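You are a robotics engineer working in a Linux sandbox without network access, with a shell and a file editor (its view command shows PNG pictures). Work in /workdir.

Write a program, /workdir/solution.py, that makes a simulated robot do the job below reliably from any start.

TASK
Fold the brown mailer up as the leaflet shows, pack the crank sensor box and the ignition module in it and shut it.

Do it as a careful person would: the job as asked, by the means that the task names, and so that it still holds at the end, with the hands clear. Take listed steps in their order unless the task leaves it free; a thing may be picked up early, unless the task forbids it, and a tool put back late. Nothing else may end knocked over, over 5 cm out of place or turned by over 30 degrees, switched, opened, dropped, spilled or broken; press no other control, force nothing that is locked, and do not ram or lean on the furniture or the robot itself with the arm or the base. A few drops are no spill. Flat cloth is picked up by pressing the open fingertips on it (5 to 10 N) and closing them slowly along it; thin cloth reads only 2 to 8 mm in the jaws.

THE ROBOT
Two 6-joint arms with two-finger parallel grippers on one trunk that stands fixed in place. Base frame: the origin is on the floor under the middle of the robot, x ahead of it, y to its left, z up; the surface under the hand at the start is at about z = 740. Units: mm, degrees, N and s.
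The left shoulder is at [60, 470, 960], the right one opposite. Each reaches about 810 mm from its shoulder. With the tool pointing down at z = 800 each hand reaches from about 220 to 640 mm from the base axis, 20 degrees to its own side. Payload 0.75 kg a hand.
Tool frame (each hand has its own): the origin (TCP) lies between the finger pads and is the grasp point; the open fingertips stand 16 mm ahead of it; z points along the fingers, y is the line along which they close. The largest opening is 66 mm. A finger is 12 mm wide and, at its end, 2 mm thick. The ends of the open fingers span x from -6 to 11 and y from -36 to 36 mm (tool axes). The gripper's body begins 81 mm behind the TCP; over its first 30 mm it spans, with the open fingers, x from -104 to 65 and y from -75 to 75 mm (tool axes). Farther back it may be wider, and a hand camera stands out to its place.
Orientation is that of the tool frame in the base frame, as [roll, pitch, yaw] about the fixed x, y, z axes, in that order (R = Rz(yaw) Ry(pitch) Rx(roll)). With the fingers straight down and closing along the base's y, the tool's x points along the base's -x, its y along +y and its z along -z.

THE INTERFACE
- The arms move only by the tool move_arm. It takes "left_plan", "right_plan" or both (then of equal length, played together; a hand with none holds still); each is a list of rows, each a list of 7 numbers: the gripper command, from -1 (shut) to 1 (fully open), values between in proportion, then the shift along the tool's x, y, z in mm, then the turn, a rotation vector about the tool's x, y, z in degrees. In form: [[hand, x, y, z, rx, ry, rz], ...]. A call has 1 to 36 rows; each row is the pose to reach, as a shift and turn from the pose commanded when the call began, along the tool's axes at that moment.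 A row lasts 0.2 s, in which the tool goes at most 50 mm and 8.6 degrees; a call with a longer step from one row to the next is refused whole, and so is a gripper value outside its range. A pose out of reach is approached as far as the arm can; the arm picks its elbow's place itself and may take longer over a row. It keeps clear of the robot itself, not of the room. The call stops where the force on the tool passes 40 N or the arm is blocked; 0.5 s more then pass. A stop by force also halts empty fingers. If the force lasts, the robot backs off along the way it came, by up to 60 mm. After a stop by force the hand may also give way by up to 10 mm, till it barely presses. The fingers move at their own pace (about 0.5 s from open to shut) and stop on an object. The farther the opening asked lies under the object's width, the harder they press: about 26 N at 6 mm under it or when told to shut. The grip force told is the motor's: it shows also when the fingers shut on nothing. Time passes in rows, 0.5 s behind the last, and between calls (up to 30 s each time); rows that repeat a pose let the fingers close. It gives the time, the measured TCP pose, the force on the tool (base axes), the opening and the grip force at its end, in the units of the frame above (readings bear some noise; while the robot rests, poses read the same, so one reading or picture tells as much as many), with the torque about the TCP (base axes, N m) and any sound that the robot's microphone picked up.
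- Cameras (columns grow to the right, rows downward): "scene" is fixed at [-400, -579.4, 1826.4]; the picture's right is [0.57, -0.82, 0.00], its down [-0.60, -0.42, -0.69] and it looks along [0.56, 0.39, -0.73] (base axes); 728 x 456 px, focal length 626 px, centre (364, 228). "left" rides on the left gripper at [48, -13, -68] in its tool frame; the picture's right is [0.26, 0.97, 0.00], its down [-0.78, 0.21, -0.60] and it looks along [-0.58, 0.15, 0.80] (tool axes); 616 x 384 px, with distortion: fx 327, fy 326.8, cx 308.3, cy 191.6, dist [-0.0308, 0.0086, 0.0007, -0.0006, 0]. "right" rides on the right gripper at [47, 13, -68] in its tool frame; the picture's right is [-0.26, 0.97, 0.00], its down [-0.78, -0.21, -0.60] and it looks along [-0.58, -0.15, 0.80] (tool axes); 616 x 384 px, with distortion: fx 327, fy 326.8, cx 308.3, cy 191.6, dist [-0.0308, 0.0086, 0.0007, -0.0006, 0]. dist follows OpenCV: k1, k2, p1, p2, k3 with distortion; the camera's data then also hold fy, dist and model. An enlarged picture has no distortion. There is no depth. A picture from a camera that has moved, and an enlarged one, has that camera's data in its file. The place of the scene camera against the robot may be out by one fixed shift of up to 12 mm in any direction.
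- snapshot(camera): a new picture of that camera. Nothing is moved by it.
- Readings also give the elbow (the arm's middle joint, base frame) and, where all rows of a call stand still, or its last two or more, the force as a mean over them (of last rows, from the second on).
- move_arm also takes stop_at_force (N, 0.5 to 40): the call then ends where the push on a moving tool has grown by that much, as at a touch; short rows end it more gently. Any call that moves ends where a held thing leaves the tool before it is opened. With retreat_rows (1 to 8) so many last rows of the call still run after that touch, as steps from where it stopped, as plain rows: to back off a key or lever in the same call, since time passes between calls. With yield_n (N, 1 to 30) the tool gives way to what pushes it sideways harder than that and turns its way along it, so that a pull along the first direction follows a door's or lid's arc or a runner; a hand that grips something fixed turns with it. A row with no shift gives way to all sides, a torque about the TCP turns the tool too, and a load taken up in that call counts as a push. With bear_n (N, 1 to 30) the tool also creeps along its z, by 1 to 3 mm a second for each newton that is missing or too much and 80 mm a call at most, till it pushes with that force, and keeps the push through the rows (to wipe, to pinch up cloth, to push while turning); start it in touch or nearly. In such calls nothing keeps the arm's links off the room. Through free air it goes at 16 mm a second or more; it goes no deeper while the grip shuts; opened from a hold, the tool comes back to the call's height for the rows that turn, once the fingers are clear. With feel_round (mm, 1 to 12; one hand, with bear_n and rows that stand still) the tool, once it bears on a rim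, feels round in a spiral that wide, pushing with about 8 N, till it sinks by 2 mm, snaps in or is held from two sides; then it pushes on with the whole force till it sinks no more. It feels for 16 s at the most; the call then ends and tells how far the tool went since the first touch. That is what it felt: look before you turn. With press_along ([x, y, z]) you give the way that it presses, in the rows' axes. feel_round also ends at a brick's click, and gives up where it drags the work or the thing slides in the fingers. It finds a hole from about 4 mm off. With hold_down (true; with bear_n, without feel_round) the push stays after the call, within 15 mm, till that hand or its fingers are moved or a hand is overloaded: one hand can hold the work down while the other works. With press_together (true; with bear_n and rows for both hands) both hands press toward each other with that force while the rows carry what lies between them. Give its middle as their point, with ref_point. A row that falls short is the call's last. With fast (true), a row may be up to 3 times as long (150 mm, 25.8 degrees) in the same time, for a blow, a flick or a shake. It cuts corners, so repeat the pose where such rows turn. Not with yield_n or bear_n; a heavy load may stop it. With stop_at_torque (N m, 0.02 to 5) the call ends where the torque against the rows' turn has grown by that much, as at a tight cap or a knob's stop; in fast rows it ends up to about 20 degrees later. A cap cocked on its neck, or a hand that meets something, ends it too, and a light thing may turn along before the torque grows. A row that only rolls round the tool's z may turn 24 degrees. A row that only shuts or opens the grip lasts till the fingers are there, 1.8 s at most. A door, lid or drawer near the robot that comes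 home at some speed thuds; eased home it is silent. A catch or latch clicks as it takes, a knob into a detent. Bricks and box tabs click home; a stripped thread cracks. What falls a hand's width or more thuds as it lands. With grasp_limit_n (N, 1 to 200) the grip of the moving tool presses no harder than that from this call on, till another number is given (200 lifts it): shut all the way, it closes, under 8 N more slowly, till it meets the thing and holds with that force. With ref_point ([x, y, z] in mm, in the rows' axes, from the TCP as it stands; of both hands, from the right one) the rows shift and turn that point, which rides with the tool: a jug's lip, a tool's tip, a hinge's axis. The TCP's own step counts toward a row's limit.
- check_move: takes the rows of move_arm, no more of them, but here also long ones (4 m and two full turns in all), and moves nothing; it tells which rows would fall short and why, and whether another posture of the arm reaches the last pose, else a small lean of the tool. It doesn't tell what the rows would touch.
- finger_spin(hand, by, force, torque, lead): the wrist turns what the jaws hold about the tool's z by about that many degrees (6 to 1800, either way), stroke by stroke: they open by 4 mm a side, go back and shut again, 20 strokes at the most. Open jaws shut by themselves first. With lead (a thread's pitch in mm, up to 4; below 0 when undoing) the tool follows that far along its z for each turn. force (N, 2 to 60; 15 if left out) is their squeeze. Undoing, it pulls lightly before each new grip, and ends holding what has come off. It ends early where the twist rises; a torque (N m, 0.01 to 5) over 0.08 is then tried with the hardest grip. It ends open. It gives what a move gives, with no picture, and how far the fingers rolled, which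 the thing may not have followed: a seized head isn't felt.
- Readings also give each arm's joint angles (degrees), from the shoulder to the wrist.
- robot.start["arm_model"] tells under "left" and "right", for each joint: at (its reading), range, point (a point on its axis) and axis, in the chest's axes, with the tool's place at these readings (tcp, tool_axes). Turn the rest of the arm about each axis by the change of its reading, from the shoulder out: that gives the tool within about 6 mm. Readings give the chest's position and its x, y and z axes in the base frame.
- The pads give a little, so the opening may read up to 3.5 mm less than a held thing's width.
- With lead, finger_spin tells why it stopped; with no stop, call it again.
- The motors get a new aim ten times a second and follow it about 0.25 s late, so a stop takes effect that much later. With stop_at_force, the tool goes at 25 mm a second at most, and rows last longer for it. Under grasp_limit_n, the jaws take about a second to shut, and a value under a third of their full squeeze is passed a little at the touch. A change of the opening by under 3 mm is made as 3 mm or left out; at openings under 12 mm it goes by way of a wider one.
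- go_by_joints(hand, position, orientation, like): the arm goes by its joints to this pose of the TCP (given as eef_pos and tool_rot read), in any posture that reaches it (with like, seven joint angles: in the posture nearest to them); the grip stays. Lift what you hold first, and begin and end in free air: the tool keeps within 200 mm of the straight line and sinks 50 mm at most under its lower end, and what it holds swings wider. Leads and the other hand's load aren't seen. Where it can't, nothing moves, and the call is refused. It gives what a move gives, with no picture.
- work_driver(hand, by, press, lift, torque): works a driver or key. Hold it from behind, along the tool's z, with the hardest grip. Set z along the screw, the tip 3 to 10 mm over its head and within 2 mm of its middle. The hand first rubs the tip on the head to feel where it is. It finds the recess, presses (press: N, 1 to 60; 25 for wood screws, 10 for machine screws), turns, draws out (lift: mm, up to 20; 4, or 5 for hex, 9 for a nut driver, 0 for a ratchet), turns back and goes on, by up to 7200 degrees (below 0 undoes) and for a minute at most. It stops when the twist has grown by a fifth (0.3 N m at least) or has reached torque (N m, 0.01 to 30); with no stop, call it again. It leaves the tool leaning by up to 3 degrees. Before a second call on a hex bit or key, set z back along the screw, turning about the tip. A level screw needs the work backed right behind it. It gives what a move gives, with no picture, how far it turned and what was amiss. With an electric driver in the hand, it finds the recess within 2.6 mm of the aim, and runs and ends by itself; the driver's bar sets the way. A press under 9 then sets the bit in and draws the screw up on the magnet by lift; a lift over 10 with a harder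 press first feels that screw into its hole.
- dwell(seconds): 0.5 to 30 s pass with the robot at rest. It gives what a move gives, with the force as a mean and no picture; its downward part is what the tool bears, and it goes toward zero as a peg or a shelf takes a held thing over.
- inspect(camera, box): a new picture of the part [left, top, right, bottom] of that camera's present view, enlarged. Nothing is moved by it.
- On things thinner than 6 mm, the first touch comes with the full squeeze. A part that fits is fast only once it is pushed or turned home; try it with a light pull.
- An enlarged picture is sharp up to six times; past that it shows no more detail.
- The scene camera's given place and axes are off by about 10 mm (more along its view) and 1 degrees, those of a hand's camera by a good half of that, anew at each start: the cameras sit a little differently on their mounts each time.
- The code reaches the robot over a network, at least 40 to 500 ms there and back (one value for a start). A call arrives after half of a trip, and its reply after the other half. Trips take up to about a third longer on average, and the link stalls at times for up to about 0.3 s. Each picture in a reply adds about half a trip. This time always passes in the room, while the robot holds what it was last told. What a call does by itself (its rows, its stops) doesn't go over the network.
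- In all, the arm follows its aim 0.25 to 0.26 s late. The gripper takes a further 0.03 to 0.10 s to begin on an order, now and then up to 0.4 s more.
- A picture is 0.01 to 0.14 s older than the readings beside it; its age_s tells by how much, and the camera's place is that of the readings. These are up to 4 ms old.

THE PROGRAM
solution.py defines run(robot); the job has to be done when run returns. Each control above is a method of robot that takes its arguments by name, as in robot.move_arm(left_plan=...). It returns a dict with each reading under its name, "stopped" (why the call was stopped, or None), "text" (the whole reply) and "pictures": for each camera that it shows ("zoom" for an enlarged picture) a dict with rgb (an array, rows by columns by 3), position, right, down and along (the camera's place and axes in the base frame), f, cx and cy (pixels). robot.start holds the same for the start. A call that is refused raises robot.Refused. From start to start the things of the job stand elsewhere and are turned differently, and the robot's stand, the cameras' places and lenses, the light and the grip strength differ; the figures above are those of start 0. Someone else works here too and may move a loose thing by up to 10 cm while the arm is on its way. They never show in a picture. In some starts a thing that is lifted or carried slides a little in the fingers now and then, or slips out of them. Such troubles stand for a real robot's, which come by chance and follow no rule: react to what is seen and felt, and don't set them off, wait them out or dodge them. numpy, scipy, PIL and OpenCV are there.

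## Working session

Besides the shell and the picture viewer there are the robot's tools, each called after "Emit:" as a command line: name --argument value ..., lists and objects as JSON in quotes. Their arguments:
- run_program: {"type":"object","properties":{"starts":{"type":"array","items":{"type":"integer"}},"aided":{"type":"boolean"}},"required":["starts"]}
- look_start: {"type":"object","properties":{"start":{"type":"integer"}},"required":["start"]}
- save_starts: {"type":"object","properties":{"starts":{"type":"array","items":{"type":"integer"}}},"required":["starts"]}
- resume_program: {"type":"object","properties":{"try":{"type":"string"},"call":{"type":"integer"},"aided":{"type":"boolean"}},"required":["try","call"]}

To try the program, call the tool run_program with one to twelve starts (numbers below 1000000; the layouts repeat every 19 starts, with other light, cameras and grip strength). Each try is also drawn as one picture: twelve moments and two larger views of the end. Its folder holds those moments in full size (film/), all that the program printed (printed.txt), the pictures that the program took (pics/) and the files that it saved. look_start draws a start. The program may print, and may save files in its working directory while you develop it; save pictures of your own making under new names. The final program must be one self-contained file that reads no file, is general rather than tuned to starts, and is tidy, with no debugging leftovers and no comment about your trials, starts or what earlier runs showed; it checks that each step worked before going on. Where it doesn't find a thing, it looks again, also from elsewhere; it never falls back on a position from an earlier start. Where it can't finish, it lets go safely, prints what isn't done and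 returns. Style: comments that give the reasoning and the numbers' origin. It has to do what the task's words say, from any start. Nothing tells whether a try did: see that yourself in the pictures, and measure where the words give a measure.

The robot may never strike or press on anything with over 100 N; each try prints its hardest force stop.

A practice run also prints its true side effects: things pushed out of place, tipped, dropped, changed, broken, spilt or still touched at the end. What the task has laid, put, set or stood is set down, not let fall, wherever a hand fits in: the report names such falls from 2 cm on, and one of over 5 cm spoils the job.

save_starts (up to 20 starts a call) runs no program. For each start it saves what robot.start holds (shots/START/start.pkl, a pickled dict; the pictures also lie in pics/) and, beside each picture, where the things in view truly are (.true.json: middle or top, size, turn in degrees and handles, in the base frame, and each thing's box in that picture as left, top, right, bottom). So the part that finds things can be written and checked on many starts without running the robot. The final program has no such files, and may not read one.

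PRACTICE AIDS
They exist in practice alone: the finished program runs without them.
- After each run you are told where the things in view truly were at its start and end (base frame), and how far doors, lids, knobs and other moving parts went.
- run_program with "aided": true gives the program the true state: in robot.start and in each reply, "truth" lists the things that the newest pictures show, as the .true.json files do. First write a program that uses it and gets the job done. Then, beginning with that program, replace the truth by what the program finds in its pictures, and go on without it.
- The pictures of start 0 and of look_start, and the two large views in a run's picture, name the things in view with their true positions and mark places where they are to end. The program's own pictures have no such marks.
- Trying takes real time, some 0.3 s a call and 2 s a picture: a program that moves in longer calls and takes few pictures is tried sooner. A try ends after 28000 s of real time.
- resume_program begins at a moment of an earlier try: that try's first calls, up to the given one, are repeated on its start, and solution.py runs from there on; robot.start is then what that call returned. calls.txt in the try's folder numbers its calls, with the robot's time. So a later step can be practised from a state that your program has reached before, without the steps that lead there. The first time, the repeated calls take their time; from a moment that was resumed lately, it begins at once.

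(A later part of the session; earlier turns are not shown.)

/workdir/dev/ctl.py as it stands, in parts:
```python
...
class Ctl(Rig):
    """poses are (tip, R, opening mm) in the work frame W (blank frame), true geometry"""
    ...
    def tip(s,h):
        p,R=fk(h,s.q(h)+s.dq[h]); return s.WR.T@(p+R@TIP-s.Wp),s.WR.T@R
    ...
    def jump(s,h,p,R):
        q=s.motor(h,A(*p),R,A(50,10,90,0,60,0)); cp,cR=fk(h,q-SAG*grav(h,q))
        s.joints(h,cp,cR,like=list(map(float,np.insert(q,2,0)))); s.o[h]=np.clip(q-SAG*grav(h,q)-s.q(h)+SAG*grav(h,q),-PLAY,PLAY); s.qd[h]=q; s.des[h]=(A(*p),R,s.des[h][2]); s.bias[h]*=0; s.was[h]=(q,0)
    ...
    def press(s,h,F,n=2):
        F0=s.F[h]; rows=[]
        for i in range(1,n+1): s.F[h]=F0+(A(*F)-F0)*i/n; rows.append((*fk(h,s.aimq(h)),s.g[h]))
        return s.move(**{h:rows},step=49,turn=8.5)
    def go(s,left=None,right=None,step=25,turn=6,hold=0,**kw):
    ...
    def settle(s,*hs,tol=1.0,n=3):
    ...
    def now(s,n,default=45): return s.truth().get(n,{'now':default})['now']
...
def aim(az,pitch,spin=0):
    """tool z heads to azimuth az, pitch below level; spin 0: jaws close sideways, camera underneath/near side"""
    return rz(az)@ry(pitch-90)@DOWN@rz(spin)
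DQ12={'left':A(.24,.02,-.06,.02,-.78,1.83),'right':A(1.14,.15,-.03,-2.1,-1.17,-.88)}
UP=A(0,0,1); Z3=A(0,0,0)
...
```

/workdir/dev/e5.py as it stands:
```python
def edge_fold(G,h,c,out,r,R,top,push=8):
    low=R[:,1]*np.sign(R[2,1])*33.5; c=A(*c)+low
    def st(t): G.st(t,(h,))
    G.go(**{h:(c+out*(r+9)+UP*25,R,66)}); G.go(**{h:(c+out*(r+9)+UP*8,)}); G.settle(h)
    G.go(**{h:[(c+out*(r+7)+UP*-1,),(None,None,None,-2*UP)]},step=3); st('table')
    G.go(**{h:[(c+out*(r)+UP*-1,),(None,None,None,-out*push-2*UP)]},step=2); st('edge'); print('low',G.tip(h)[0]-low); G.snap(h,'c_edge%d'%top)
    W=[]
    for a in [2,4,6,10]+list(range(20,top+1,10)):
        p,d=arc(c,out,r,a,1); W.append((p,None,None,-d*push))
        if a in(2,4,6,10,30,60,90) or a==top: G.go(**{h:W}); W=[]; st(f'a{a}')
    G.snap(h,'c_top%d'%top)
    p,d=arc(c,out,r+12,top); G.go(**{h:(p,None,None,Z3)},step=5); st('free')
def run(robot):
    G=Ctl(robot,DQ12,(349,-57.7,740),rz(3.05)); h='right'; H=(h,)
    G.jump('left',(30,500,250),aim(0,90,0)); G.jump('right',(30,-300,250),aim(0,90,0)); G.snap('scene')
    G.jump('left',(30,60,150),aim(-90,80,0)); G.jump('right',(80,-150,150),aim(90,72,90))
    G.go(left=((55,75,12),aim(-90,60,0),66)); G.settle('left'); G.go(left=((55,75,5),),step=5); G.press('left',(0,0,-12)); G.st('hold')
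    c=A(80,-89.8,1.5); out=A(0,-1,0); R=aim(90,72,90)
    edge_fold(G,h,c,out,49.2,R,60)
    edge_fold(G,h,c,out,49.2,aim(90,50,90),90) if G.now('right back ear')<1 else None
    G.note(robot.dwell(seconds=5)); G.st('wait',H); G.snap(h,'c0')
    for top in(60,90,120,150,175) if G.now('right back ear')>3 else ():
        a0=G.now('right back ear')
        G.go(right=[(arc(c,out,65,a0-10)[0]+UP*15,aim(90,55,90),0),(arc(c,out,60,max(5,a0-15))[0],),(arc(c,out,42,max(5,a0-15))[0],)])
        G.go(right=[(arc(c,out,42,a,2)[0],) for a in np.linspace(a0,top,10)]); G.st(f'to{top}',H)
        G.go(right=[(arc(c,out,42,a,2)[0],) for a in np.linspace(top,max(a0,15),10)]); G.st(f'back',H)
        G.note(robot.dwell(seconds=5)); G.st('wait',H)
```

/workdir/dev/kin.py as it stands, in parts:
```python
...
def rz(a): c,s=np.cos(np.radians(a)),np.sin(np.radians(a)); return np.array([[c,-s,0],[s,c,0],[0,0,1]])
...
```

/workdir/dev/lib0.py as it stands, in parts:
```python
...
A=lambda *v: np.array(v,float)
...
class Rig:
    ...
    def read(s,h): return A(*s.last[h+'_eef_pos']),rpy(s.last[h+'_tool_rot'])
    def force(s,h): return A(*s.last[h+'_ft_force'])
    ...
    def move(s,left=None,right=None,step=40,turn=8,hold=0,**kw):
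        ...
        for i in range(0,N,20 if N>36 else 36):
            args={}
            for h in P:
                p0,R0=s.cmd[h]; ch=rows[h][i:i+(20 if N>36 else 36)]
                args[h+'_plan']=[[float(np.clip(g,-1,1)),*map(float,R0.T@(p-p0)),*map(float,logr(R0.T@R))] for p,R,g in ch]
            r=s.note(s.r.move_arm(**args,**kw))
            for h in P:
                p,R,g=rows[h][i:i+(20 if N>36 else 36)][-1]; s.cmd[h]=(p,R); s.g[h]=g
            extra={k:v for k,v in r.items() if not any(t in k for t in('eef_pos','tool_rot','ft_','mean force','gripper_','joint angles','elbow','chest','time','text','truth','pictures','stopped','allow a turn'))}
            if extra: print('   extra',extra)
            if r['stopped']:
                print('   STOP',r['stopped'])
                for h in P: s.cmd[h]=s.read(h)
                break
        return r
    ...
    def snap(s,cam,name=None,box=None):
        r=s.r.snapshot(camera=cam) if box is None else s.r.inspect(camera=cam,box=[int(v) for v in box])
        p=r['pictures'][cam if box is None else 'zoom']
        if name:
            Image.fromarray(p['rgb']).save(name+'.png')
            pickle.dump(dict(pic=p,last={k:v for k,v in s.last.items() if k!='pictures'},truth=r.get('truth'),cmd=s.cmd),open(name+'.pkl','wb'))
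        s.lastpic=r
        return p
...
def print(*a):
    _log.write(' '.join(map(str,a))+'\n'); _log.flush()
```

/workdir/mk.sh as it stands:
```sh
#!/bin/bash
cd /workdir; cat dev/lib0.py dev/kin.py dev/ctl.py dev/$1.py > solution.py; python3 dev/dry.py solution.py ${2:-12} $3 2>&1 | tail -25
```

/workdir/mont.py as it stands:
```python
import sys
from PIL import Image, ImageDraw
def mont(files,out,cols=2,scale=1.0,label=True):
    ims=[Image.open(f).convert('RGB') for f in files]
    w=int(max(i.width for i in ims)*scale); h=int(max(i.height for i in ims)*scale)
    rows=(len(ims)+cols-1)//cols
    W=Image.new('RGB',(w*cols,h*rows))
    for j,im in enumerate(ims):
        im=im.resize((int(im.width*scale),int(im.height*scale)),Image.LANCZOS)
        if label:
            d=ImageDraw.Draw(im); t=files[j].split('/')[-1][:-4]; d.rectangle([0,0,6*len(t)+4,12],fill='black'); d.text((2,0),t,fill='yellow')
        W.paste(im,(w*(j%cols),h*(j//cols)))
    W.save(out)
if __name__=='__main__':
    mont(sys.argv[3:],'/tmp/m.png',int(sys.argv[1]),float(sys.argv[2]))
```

```bash
cd /workdir; cd $(ls -d runs/* | tail -1); cat log.txt; python3 ../../mont.py 3 0.7 c*.png
```

```text
hold      t=11 | L [54.8 75.8  5.4] e=[-0.2  0.8  0.4] F=[ 0. -1. 11.] w=66 | R [  78.4 -152.   153. ] e=[-1.6 -2.   3. ] F=[-3. -2.  1.] w=66 B[0 0 2]/-0/0
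table     t=16 | R [  79.4 -115.2   10.6] e=[-0.6 -1.1 -0.2] F=[-2. -1.  3.] w=66 B[0 0 2]/-0/0
edge      t=18 | R [  80.7 -106.4   12.3] e=[0.7 0.8 1.5] F=[-3. -6.  1.] w=66 B[0 0 2]/-0/0
low [  80.7 -138.2    2. ]
a2        t=19 | R [  80.2 -106.2   13. ] e=[0.2 0.9 0.5] F=[-2. -3.  0.] w=66 B[0 0 2]/-0/0
a4        t=20 | R [  78.4 -100.6   14.4] e=[-1.6  6.5  0.1] F=[ 1. -0. -2.] w=66 B[0 0 2]/-0/0
a6        t=21 | R [  78.2 -100.5   14.7] e=[-1.8  6.5 -1.3] F=[ 1. -0. -2.] w=66 B[0 0 2]/-0/0
a10       t=22 | R [  79.1 -100.    19.7] e=[-0.9  6.6  0.3] F=[-0. -0. -2.] w=66 B[0 0 2]/-0/0
a30       t=23 | R [ 76.7 -96.5  31.9] e=[-3.3  4.5 -3.7] F=[-1. -1. -1.] w=66 B[0 0 2]/-0/0
a60       t=24 | R [ 75.2 -83.9  44.6] e=[-4.8 -0.5 -9.4] F=[-1. -1. -2.] w=66 B[0 0 2]/-0/0
free      t=26 | R [ 79.5 -88.9  61.1] e=[-0.5 -0.4 -3.8] F=[ 2.  2. -2.] w=66 B[0 0 2]/-0/0
table     t=33 | R [  79.2 -120.6   22.2] e=[-0.8 -0.3  0.2] F=[-3. -2.  6.] w=66 B[0 0 2]/-0/0
edge      t=34 | R [  79.5 -112.3   22.3] e=[-0.5  1.1  0.3] F=[-2. -5.  2.] w=66 B[0 0 2]/-0/0
low [  79.5 -137.9    0.8]
a2        t=36 | R [  79.7 -112.2   22.2] e=[-0.3  1.1 -1.6] F=[ 1. -3. -2.] w=66 B[0 0 2]/-0/0
a4        t=36 | R [  81.  -111.6   25.1] e=[ 1.   1.7 -0.4] F=[ 3.  0. -3.] w=66 B[0 0 2]/-0/0
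a6        t=37 | R [  79.1 -107.9   28.3] e=[-0.9  5.3  1.1] F=[ 2.  1. -2.] w=66 B[0 0 2]/-0/0
a10       t=38 | R [  78.7 -107.3   30.6] e=[-1.3  5.5 -0. ] F=[ 3.  0. -3.] w=66 B[0 0 2]/-0/0
a30       t=39 | R [  77.  -104.2   43.1] e=[-3.   3.1 -3.7] F=[ 1.  1. -2.] w=66 B[0 0 2]/-0/0
a60       t=40 | R [ 74.2 -90.5  56. ] e=[-5.8 -0.9 -9.1] F=[-1. -1. -2.] w=66 B[0 0 2]/-0/0
a90       t=42 | R [ 76.4 -69.6  62.6] e=[-3.6 -4.4 -9.6] F=[-3. -2.  1.] w=66 B[0 0 2]/-0/0
free      t=43 | R [ 78.5 -65.2  80.9] e=[-1.5 -1.1 -3.3] F=[ 0. -0. -3.] w=66 B[0 0 2]/-0/0
wait      t=49 | R [ 78.7 -65.3  81.2] e=[-1.3 -1.2 -3. ] F=[-0. -1. -3.] w=66 B[0 0 2]/-0/0
```

```bash
cd /workdir; python3 - <<'EOF'
from PIL import Image
fs=['runs/011_start12/c_edge60.png','runs/011_start12/c_edge90.png','runs/008_start12/b1.png','runs/008_start12/b2_20.png']
W=Image.new('RGB',(1400,700))
for i,f in enumerate(fs):
    im=Image.open(f); W.paste(im.resize((350,218)),(350*i,0)); W.paste(im.crop((385,70,455,166)).resize((350,480),Image.BICUBIC),(350*i,220))
W.save('/tmp/m.png')
EOF
```

```text
(no output)
```

View /tmp/m.png

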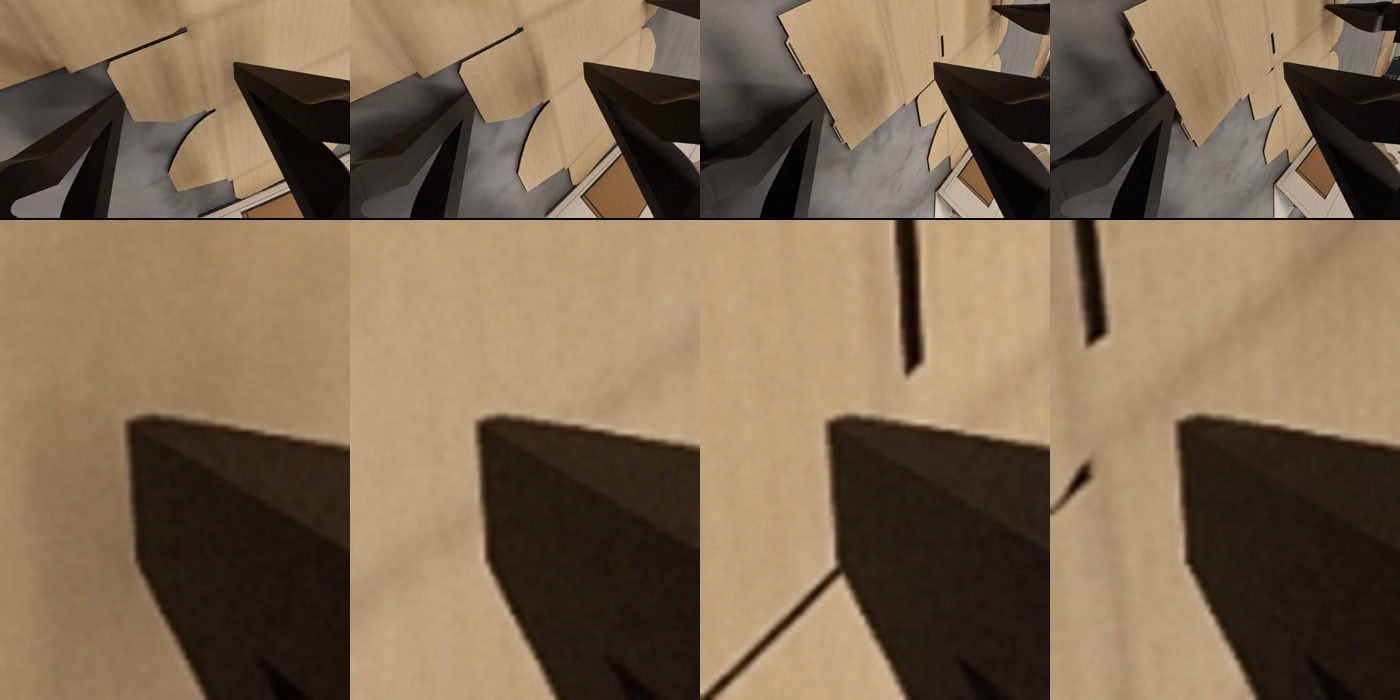

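```bash
cd /workdir; cat > dev/e6.py <<'EOF'
def trial(G,h,name,c,out,r,R,push):
    low=R[:,1]*np.sign(R[2,1])*33.5; c=A(*c)+low
    def st(t):
        p=G.tip(h)[0]-c; print(f"  {t:6s} r={p@out:.1f} z={p[2]+1.5:.1f} Fr={G.force(h)@G.WR@out:.1f} Fz={G.force(h)[2]:.1f} w={G.last[h+'_gripper_width']} ang={G.now(name)}")
    G.go(**{h:(c+out*(r+9)+UP*25,R,66,Z3)}); G.go(**{h:(c+out*(r+9)+UP*8,)}); G.settle(h)
    G.go(**{h:[(c+out*(r+7)+UP*-1,),(None,None,None,-3*UP)]},step=3)
    G.go(**{h:[(c+out*(r)+UP*-1,),(None,None,None,-out*push-4*UP)]},step=2); st('edge')
    G.go(**{h:(None,None,None,-out*push)}); st('noFz')
    for z in(0,1,2,3,5,8):
        G.go(**{h:(c+out*r+UP*z,)}); st(f'z{z}')
        if (G.tip(h)[0]-c)@out<r-4 and G.now(name)<1: break
    return G.now(name)>2
def run(robot):
    G=Ctl(robot,DQ12,(349,-57.7,740),rz(3.05)); h='right'; H=(h,)
    G.jump('left',(30,500,250),aim(0,90,0)); G.jump('right',(30,-300,250),aim(0,90,0)); G.snap('scene')
    G.jump('left',(30,60,150),aim(-90,80,0)); G.jump('right',(80,-150,150),aim(90,72,90))
    G.go(left=((55,75,12),aim(-90,60,0),66)); G.settle('left'); G.go(left=((55,75,5),),step=5); G.press('left',(0,0,-22)); G.st('hold')
    c=A(80,-89.8,1.5); out=A(0,-1,0)
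    for pitch,push in((45,10),(45,18),(72,10),(72,18),(33,12)):
        print(pitch,push); trial(G,h,'right back ear',c,out,49.2,aim(90,pitch,90),push); G.st('end',H)
        G.go(right=(None,None,None,Z3))
EOF
./mk.sh e6
```

```text
dry ok 69 calls 84 s
```

Emit:
run_program --starts '[12]' --aided true

```text
start 12: the program ran to its end; ended at 81 s after 76 calls; force stops 0; side effects: pk box is still touched; pk box back is still touched; picture: runs/012_start12/film.png
truly, at the start (base frame, mm): brown mailer middle [349.0, -58.0, 741.0], turned -87.0 degrees; crank sensor box middle [336.0, -364.0, 749.0], turned 153.0 degrees; brown mailer inside top [353.0, -57.0, 743.0], turned -87.0 degrees; ignition module middle [399.0, 300.0, 748.0], turned -128.0 degrees; brown mailer left wall top middle [340.0, 102.0, 742.0], turned to -0.0 degrees (shut 90.0, open 0.0); brown mailer left outer wall middle [342.0, 67.0, 742.0], turned to -0.0 degrees (shut 90.0, open 0.0); brown mailer left inner wall middle [338.0, 136.0, 742.0], turned to -0.0 degrees (shut 90.0, open 0.0); brown mailer left front ear middle [259.0, 51.0, 742.0], turned to -0.0 degrees (shut 90.0, open 0.0); brown mailer left back ear middle [427.0, 60.0, 741.0], turned to 0.0 degrees (shut 90.0, open 0.0); brown mailer front wall middle [264.0, -62.0, 741.0], turned to 0.0 degrees (shut 90.0, open 0.0); brown mailer back wall middle [434.0, -53.0, 741.0], turned to -0.0 degrees (shut 90.0, open 0.0); brown mailer left lid wing middle [513.0, 57.0, 741.0], turned to 0.0 degrees (shut 90.0, open 0.0); brown mailer right inner wall middle [359.0, -252.0, 741.0], turned to -0.0 degrees (shut 90.0, open 0.0); brown mailer right wall top middle [358.0, -217.0, 741.0], turned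 to -0.0 degrees (shut 90.0, open 0.0); brown mailer right outer wall middle [356.0, -183.0, 741.0], turned to -0.0 degrees (shut 90.0, open 0.0); brown mailer right front ear middle [271.0, -176.0, 741.0], turned to -0.0 degrees (shut 90.0, open 0.0)
truly, at the end (base frame, mm): brown mailer middle [349.0, -57.0, 742.0], turned -87.0 degrees; crank sensor box middle [336.0, -364.0, 749.0], turned 153.0 degrees; brown mailer inside top [353.0, -56.0, 743.0], turned -87.0 degrees; ignition module middle [399.0, 300.0, 748.0], turned -128.0 degrees; brown mailer left back ear middle [427.0, 62.0, 742.0], turned to 0.0 degrees (shut 90.0, open 0.0); brown mailer right back ear middle [440.0, -165.0, 742.0], turned to 0.8 degrees (shut 90.0, open 0.0); brown mailer left outer wall middle [342.0, 68.0, 742.0], turned to 0.0 degrees (shut 90.0, open 0.0); brown mailer back wall middle [435.0, -52.0, 741.0], turned to -0.0 degrees (shut 90.0, open 0.0); brown mailer right outer wall middle [356.0, -181.0, 742.0], turned to -0.0 degrees (shut 90.0, open 0.0); brown mailer right wall top middle [358.0, -216.0, 742.0], turned to -0.0 degrees (shut 90.0, open 0.0); brown mailer left wall top middle [340.0, 103.0, 742.0], turned to -0.0 degrees (shut 90.0, open 0.0); brown mailer right lid wing middle [525.0, -152.0, 742.0], turned to 0.0 degrees (shut 90.0, open 0.0); brown mailer right inner wall middle [360.0, -250.0, 742.0], turned to -0.0 degrees (shut 90.0, open 0.0); brown mailer left lid wing middle [513.0, 58.0, 742.0], turned to 0.0 degrees (shut 90.0, open 0.0); brown mailer left inner wall middle [338.0, 137.0, 742.0], turned to -0.0 degrees (shut 90.0, open 0.0); brown mailer lid middle [518.0, -47.0, 741.0], turned to 0.0 degrees (shut 90.0, open 0.0)
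truly, parts that move: brown mailer left wall top turns from 90 (shut) to 0 (open) degrees: -0 at the start, -0 to -0 on the way, -0 at the end; brown mailer left outer wall turns from 90 (shut) to 0 (open) degrees: -0 at the start, -0 to -0 on the way, 0 at the end; brown mailer left inner wall turns from 90 (shut) to 0 (open) degrees: -0 at the start, -0 to -0 on the way, -0 at the end; brown mailer left front ear turns from 90 (shut) to 0 (open) degrees: -0 at the start, -0 to -0 on the way, 0 at the end; brown mailer left back ear turns from 90 (shut) to 0 (open) degrees: 0 at the start, 0 to 0 on the way, 0 at the end; brown mailer front wall turns from 90 (shut) to 0 (open) degrees: 0 at the start, 0 to 0 on the way, 0 at the end; brown mailer back wall turns from 90 (shut) to 0 (open) degrees: -0 at the start, -0 to -0 on the way, -0 at the end; brown mailer left lid wing turns from 90 (shut) to 0 (open) degrees: 0 at the start, 0 to 0 on the way, 0 at the end
```

```bash
cd /workdir; cd $(ls -d runs/* | tail -1); cat log.txt
```

```text
hold      t=14 | L [55.6 75.   5.4] e=[ 0.6 -0.   0.4] F=[ 1. -2. 21.] w=66 | R [  78.5 -150.6  152.6] e=[-1.5 -0.6  2.6] F=[-2. -2. -0.] w=66 B[0 0 2]/-0/0
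45 10
  edge   r=48.4 z=1.0 Fr=4.0 Fz=2.3 w=66.0 ang=-0.0
  noFz   r=48.2 z=1.0 Fr=4.5 Fz=-2.2 w=66.0 ang=0.0
  z0     r=48.2 z=1.0 Fr=2.7 Fz=-3.4 w=66.0 ang=0.1
  z1     r=48.0 z=2.9 Fr=3.5 Fz=-1.7 w=66.0 ang=1.0
  z2     r=41.3 z=5.4 Fr=-0.7 Fz=-3.0 w=66.0 ang=-0.0
end       t=24 | R [  78.5 -107.4   29.1] e=[-1.5  7.9  1.9] F=[ 2.  1. -3.] w=66 B[0 0 2]/-0/0
45 18
  edge   r=47.8 z=2.7 Fr=5.8 Fz=2.6 w=66.0 ang=0.7
  noFz   r=47.6 z=3.7 Fr=6.6 Fz=-1.9 w=66.0 ang=0.8
  z0     r=47.5 z=3.8 Fr=3.6 Fz=-2.2 w=66.0 ang=0.9
  z1     r=47.5 z=4.8 Fr=3.9 Fz=-2.6 w=66.0 ang=2.1
  z2     r=47.5 z=5.5 Fr=6.3 Fz=-2.4 w=66.0 ang=2.8
  z3     r=47.3 z=6.2 Fr=6.3 Fz=-2.1 w=66.0 ang=3.6
  z5     r=47.4 z=8.5 Fr=4.9 Fz=-2.2 w=66.0 ang=6.1
  z8     r=46.5 z=12.6 Fr=2.9 Fz=-3.0 w=66.0 ang=10.9
end       t=39 | R [  82.7 -112.6   36.3] e=[2.7 2.7 3.1] F=[ 3. -3. -3.] w=66 B[0 1 2]/-0/0 RBE=11
72 10
  edge   r=47.5 z=1.0 Fr=5.4 Fz=1.8 w=66.0 ang=-0.0
  noFz   r=47.4 z=1.0 Fr=5.7 Fz=-1.2 w=66.0 ang=0.0
  z0     r=47.5 z=1.0 Fr=3.5 Fz=-1.3 w=66.0 ang=0.1
  z1     r=47.5 z=1.0 Fr=5.3 Fz=-1.7 w=66.0 ang=0.1
  z2     r=47.4 z=1.1 Fr=4.5 Fz=-3.2 w=66.0 ang=0.2
  z3     r=47.7 z=1.5 Fr=4.9 Fz=-2.9 w=66.0 ang=0.7
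  z5     r=47.3 z=3.3 Fr=4.8 Fz=-2.3 w=66.0 ang=2.7
  z8     r=47.2 z=6.4 Fr=4.2 Fz=-1.5 w=66.0 ang=6.2
end       t=53 | R [  81.2 -105.2   16.7] e=[ 1.2  2.  -3.1] F=[ 1. -4. -2.] w=66 B[0 1 2]/-0/0 RBE=6
72 18
  edge   r=47.3 z=1.7 Fr=8.7 Fz=0.6 w=66.0 ang=0.6
  noFz   r=47.2 z=2.1 Fr=9.4 Fz=-1.6 w=66.0 ang=1.1
  z0     r=47.2 z=2.2 Fr=8.1 Fz=-0.4 w=66.0 ang=1.2
  z1     r=47.2 z=2.2 Fr=7.9 Fz=-1.4 w=66.0 ang=1.2
  z2     r=47.2 z=2.2 Fr=7.2 Fz=-1.6 w=66.0 ang=1.2
  z3     r=47.2 z=2.3 Fr=6.8 Fz=-2.5 w=66.0 ang=1.3
  z5     r=47.2 z=4.5 Fr=8.1 Fz=-2.7 w=66.0 ang=3.5
  z8     r=46.8 z=7.3 Fr=7.3 Fz=-1.5 w=66.0 ang=6.6
end       t=65 | R [  82.2 -104.8   17.6] e=[ 2.2  2.4 -2.2] F=[-0. -7. -2.] w=66 B[0 1 2]/-0/0 RBE=7
33 12
  edge   r=46.6 z=1.4 Fr=2.9 Fz=1.5 w=66.0 ang=0.3
  noFz   r=46.7 z=2.4 Fr=4.1 Fz=-2.0 w=66.0 ang=0.1
  z0     r=46.6 z=2.8 Fr=3.8 Fz=-2.0 w=66.0 ang=0.5
  z1     r=46.6 z=2.8 Fr=3.6 Fz=-2.6 w=66.0 ang=0.5
  z2     r=46.6 z=4.8 Fr=2.1 Fz=-2.8 w=66.0 ang=2.7
  z3     r=46.7 z=6.6 Fr=2.8 Fz=-2.8 w=66.0 ang=4.6
  z5     r=42.4 z=9.0 Fr=-0.7 Fz=-2.7 w=66.0 ang=0.8
end       t=80 | R [  77.1 -114.    37.1] e=[-2.9  6.8  2.5] F=[ 3.  1. -3.] w=66 B[0 1 2]/-0/0 RBE=1
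```

```bash
cd /workdir; python3 - <<'EOF'
s=open('/workdir/dev/lib0.py').read()
s=s.replace("            extra={k:v","            s.log.append(({h:s.cmd[h] for h in P},{k:v for k,v in r.items() if k not in('text','pictures')})); pickle.dump(s.log,open('moves.pkl','wb'))\n            extra={k:v")
open('/workdir/dev/lib0.py','w').write(s)
s=open('/workdir/dev/e5.py').read()
s=s.replace("push=8","push=16").replace("[2,4,6,10]+","[3,6,10]+").replace("if a in(2,4,6,10,30,60,90) or a==top","if a in(10,20,30,40,60,90) or a==top").replace("-2*UP","-3*UP")
s=s.replace("G.press('left',(0,0,-12))","G.press('left',(0,0,-18))").replace("edge_fold(G,h,c,out,49.2,aim(90,50,90),90)","edge_fold(G,h,c,out,49.2,aim(90,80,90),90)")
s=s.replace("; G.snap(h,'c_edge%d'%top)","").replace("    G.snap(h,'c_top%d'%top)\n","").replace("; G.snap(h,'c0')","").replace("R,60)","R,50)")
open('/workdir/dev/e5.py','w').write(s)
EOF
./mk.sh e5
```

```text
dry ok 40 calls 93 s
```

Emit:
run_program --starts '[12]' --aided true

```text
start 12: the program ran to its end; ended at 32 s after 23 calls; force stops 0; side effects: pk box is still touched; pk box back is still touched; picture: runs/013_start12/film.png
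truly, at the start (base frame, mm): brown mailer middle [349.0, -58.0, 741.0], turned -87.0 degrees; crank sensor box middle [336.0, -364.0, 749.0], turned 153.0 degrees; brown mailer inside top [353.0, -57.0, 743.0], turned -87.0 degrees; ignition module middle [399.0, 300.0, 748.0], turned -128.0 degrees; brown mailer left wall top middle [340.0, 102.0, 742.0], turned to -0.0 degrees (shut 90.0, open 0.0); brown mailer left outer wall middle [342.0, 67.0, 742.0], turned to -0.0 degrees (shut 90.0, open 0.0); brown mailer left inner wall middle [338.0, 136.0, 742.0], turned to -0.0 degrees (shut 90.0, open 0.0); brown mailer left front ear middle [259.0, 51.0, 742.0], turned to -0.0 degrees (shut 90.0, open 0.0); brown mailer left back ear middle [427.0, 60.0, 741.0], turned to 0.0 degrees (shut 90.0, open 0.0); brown mailer front wall middle [264.0, -62.0, 741.0], turned to 0.0 degrees (shut 90.0, open 0.0); brown mailer back wall middle [434.0, -53.0, 741.0], turned to -0.0 degrees (shut 90.0, open 0.0); brown mailer left lid wing middle [513.0, 57.0, 741.0], turned to 0.0 degrees (shut 90.0, open 0.0); brown mailer right inner wall middle [359.0, -252.0, 741.0], turned to -0.0 degrees (shut 90.0, open 0.0); brown mailer right wall top middle [358.0, -217.0, 741.0], turned to -0.0 degrees (shut 90.0, open 0.0); brown mailer right outer wall middle [356.0, -183.0, 741.0], turned to -0.0 degrees (shut 90.0, open 0.0); brown mailer right front ear middle [271.0, -176.0, 741.0], turned to -0.0 degrees (shut 90.0, open 0.0)
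truly, at the end (base frame, mm): brown mailer middle [349.0, -58.0, 742.0], turned -87.0 degrees; crank sensor box middle [336.0, -364.0, 749.0], turned 153.0 degrees; brown mailer inside top [353.0, -57.0, 743.0], turned -87.0 degrees; ignition module middle [399.0, 300.0, 748.0], turned -128.0 degrees; brown mailer left back ear middle [427.0, 61.0, 742.0], turned to 0.0 degrees (shut 90.0, open 0.0); brown mailer right back ear middle [439.0, -167.0, 742.0], turned to 1.0 degrees (shut 90.0, open 0.0); brown mailer left outer wall middle [342.0, 67.0, 742.0], turned to 0.0 degrees (shut 90.0, open 0.0); brown mailer back wall middle [434.0, -53.0, 741.0], turned to -0.0 degrees (shut 90.0, open 0.0); brown mailer left wall top middle [340.0, 102.0, 742.0], turned to -0.0 degrees (shut 90.0, open 0.0); brown mailer right outer wall middle [356.0, -182.0, 742.0], turned to -0.0 degrees (shut 90.0, open 0.0); brown mailer right lid wing middle [524.0, -153.0, 742.0], turned to 0.0 degrees (shut 90.0, open 0.0); brown mailer left lid wing middle [513.0, 57.0, 742.0], turned to 0.0 degrees (shut 90.0, open 0.0); brown mailer right wall top middle [358.0, -217.0, 742.0], turned to -0.0 degrees (shut 90.0, open 0.0); brown mailer left inner wall middle [338.0, 136.0, 742.0], turned to -0.0 degrees (shut 90.0, open 0.0); brown mailer right inner wall middle [359.0, -251.0, 742.0], turned to -0.0 degrees (shut 90.0, open 0.0); brown mailer lid middle [518.0, -48.0, 741.0], turned to 0.0 degrees (shut 90.0, open 0.0)
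truly, parts that move: brown mailer left wall top turns from 90 (shut) to 0 (open) degrees: -0 at the start, -0 to -0 on the way, -0 at the end; brown mailer left outer wall turns from 90 (shut) to 0 (open) degrees: -0 at the start, -0 to -0 on the way, 0 at the end; brown mailer left inner wall turns from 90 (shut) to 0 (open) degrees: -0 at the start, -0 to -0 on the way, -0 at the end; brown mailer left front ear turns from 90 (shut) to 0 (open) degrees: -0 at the start, -0 to -0 on the way, 0 at the end; brown mailer left back ear turns from 90 (shut) to 0 (open) degrees: 0 at the start, 0 to 0 on the way, 0 at the end; brown mailer front wall turns from 90 (shut) to 0 (open) degrees: 0 at the start, 0 to 0 on the way, -0 at the end; brown mailer back wall turns from 90 (shut) to 0 (open) degrees: -0 at the start, -0 to -0 on the way, -0 at the end; brown mailer left lid wing turns from 90 (shut) to 0 (open) degrees: 0 at the start, 0 to 0 on the way, 0 at the end
```

```bash
cd /workdir; cd $(ls -d runs/* | tail -1); cat log.txt
```

```text
hold      t=11 | L [55.1 75.9  4.9] e=[ 0.1  0.9 -0.1] F=[-0. -1. 15.] w=66 | R [  78.4 -152.   153. ] e=[-1.6 -2.   3. ] F=[-3. -1. -1.] w=66 B[0 0 2]/-0/0
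table     t=19 | R [  79.6 -114.8   10.4] e=[-0.4 -0.7 -0.4] F=[-2. -1.  4.] w=66 B[0 0 2]/-0/0
edge      t=20 | R [  80.7 -106.3   11.9] e=[0.7 0.8 1.1] F=[-2. -8. -1.] w=66 B[0 0 2]/-0/0
low [  80.7 -138.2    1.6]
a10       t=21 | R [ 77.  -97.2  18.9] e=[-3.   9.3 -0.5] F=[-1.  1. -2.] w=66 B[0 0 2]/-0/0 RBE=1
a20       t=22 | R [ 74.8 -93.6  25.2] e=[-5.2 10.9 -2.5] F=[ 1.  0. -3.] w=66 B[0 0 2]/-0/0 RBE=1
a30       t=23 | R [ 73.7 -91.2  31. ] e=[-6.3  9.9 -4.6] F=[ 0. -1. -2.] w=66 B[0 0 2]/-0/0 RBE=1
a40       t=24 | R [ 72.5 -88.6  34.7] e=[-7.5  7.6 -8. ] F=[ 1. -1. -2.] w=66 B[0 0 2]/-0/0 RBE=1
a50       t=25 | R [ 71.6 -86.2  37.6] e=[ -8.4   4.1 -11.3] F=[ 0.  0. -3.] w=66 B[0 0 2]/-0/0 RBE=1
free      t=26 | R [ 78.9 -97.2  55.4] e=[-1.1  0.1 -3.4] F=[ 3.  3. -2.] w=66 B[0 0 2]/-0/0 RBE=1
wait      t=32 | R [ 78.4 -97.5  55.7] e=[-1.6 -0.2 -3. ] F=[ 4.  3. -1.] w=66 B[0 0 2]/-0/0 RBE=1
```

```bash
cd /workdir; ls; ls dev; ls runs
```

```text
dev
log.txt
mk.sh
mont.py
pics
runs
shots
solution.py
start0
a2.py
a3.py
a4.py
ctl.py
dry.py
e1.py
e2.py
e3.py
e4.py
e5.py
e6.py
flat.py
kin.py
lib0.py
rect.py
002_start1
003_start15
004_start12
004_start31
005_start12
006_start12
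007_start12
008_start12
009_start12
010_start12
011_start12
012_start12
013_start12
```

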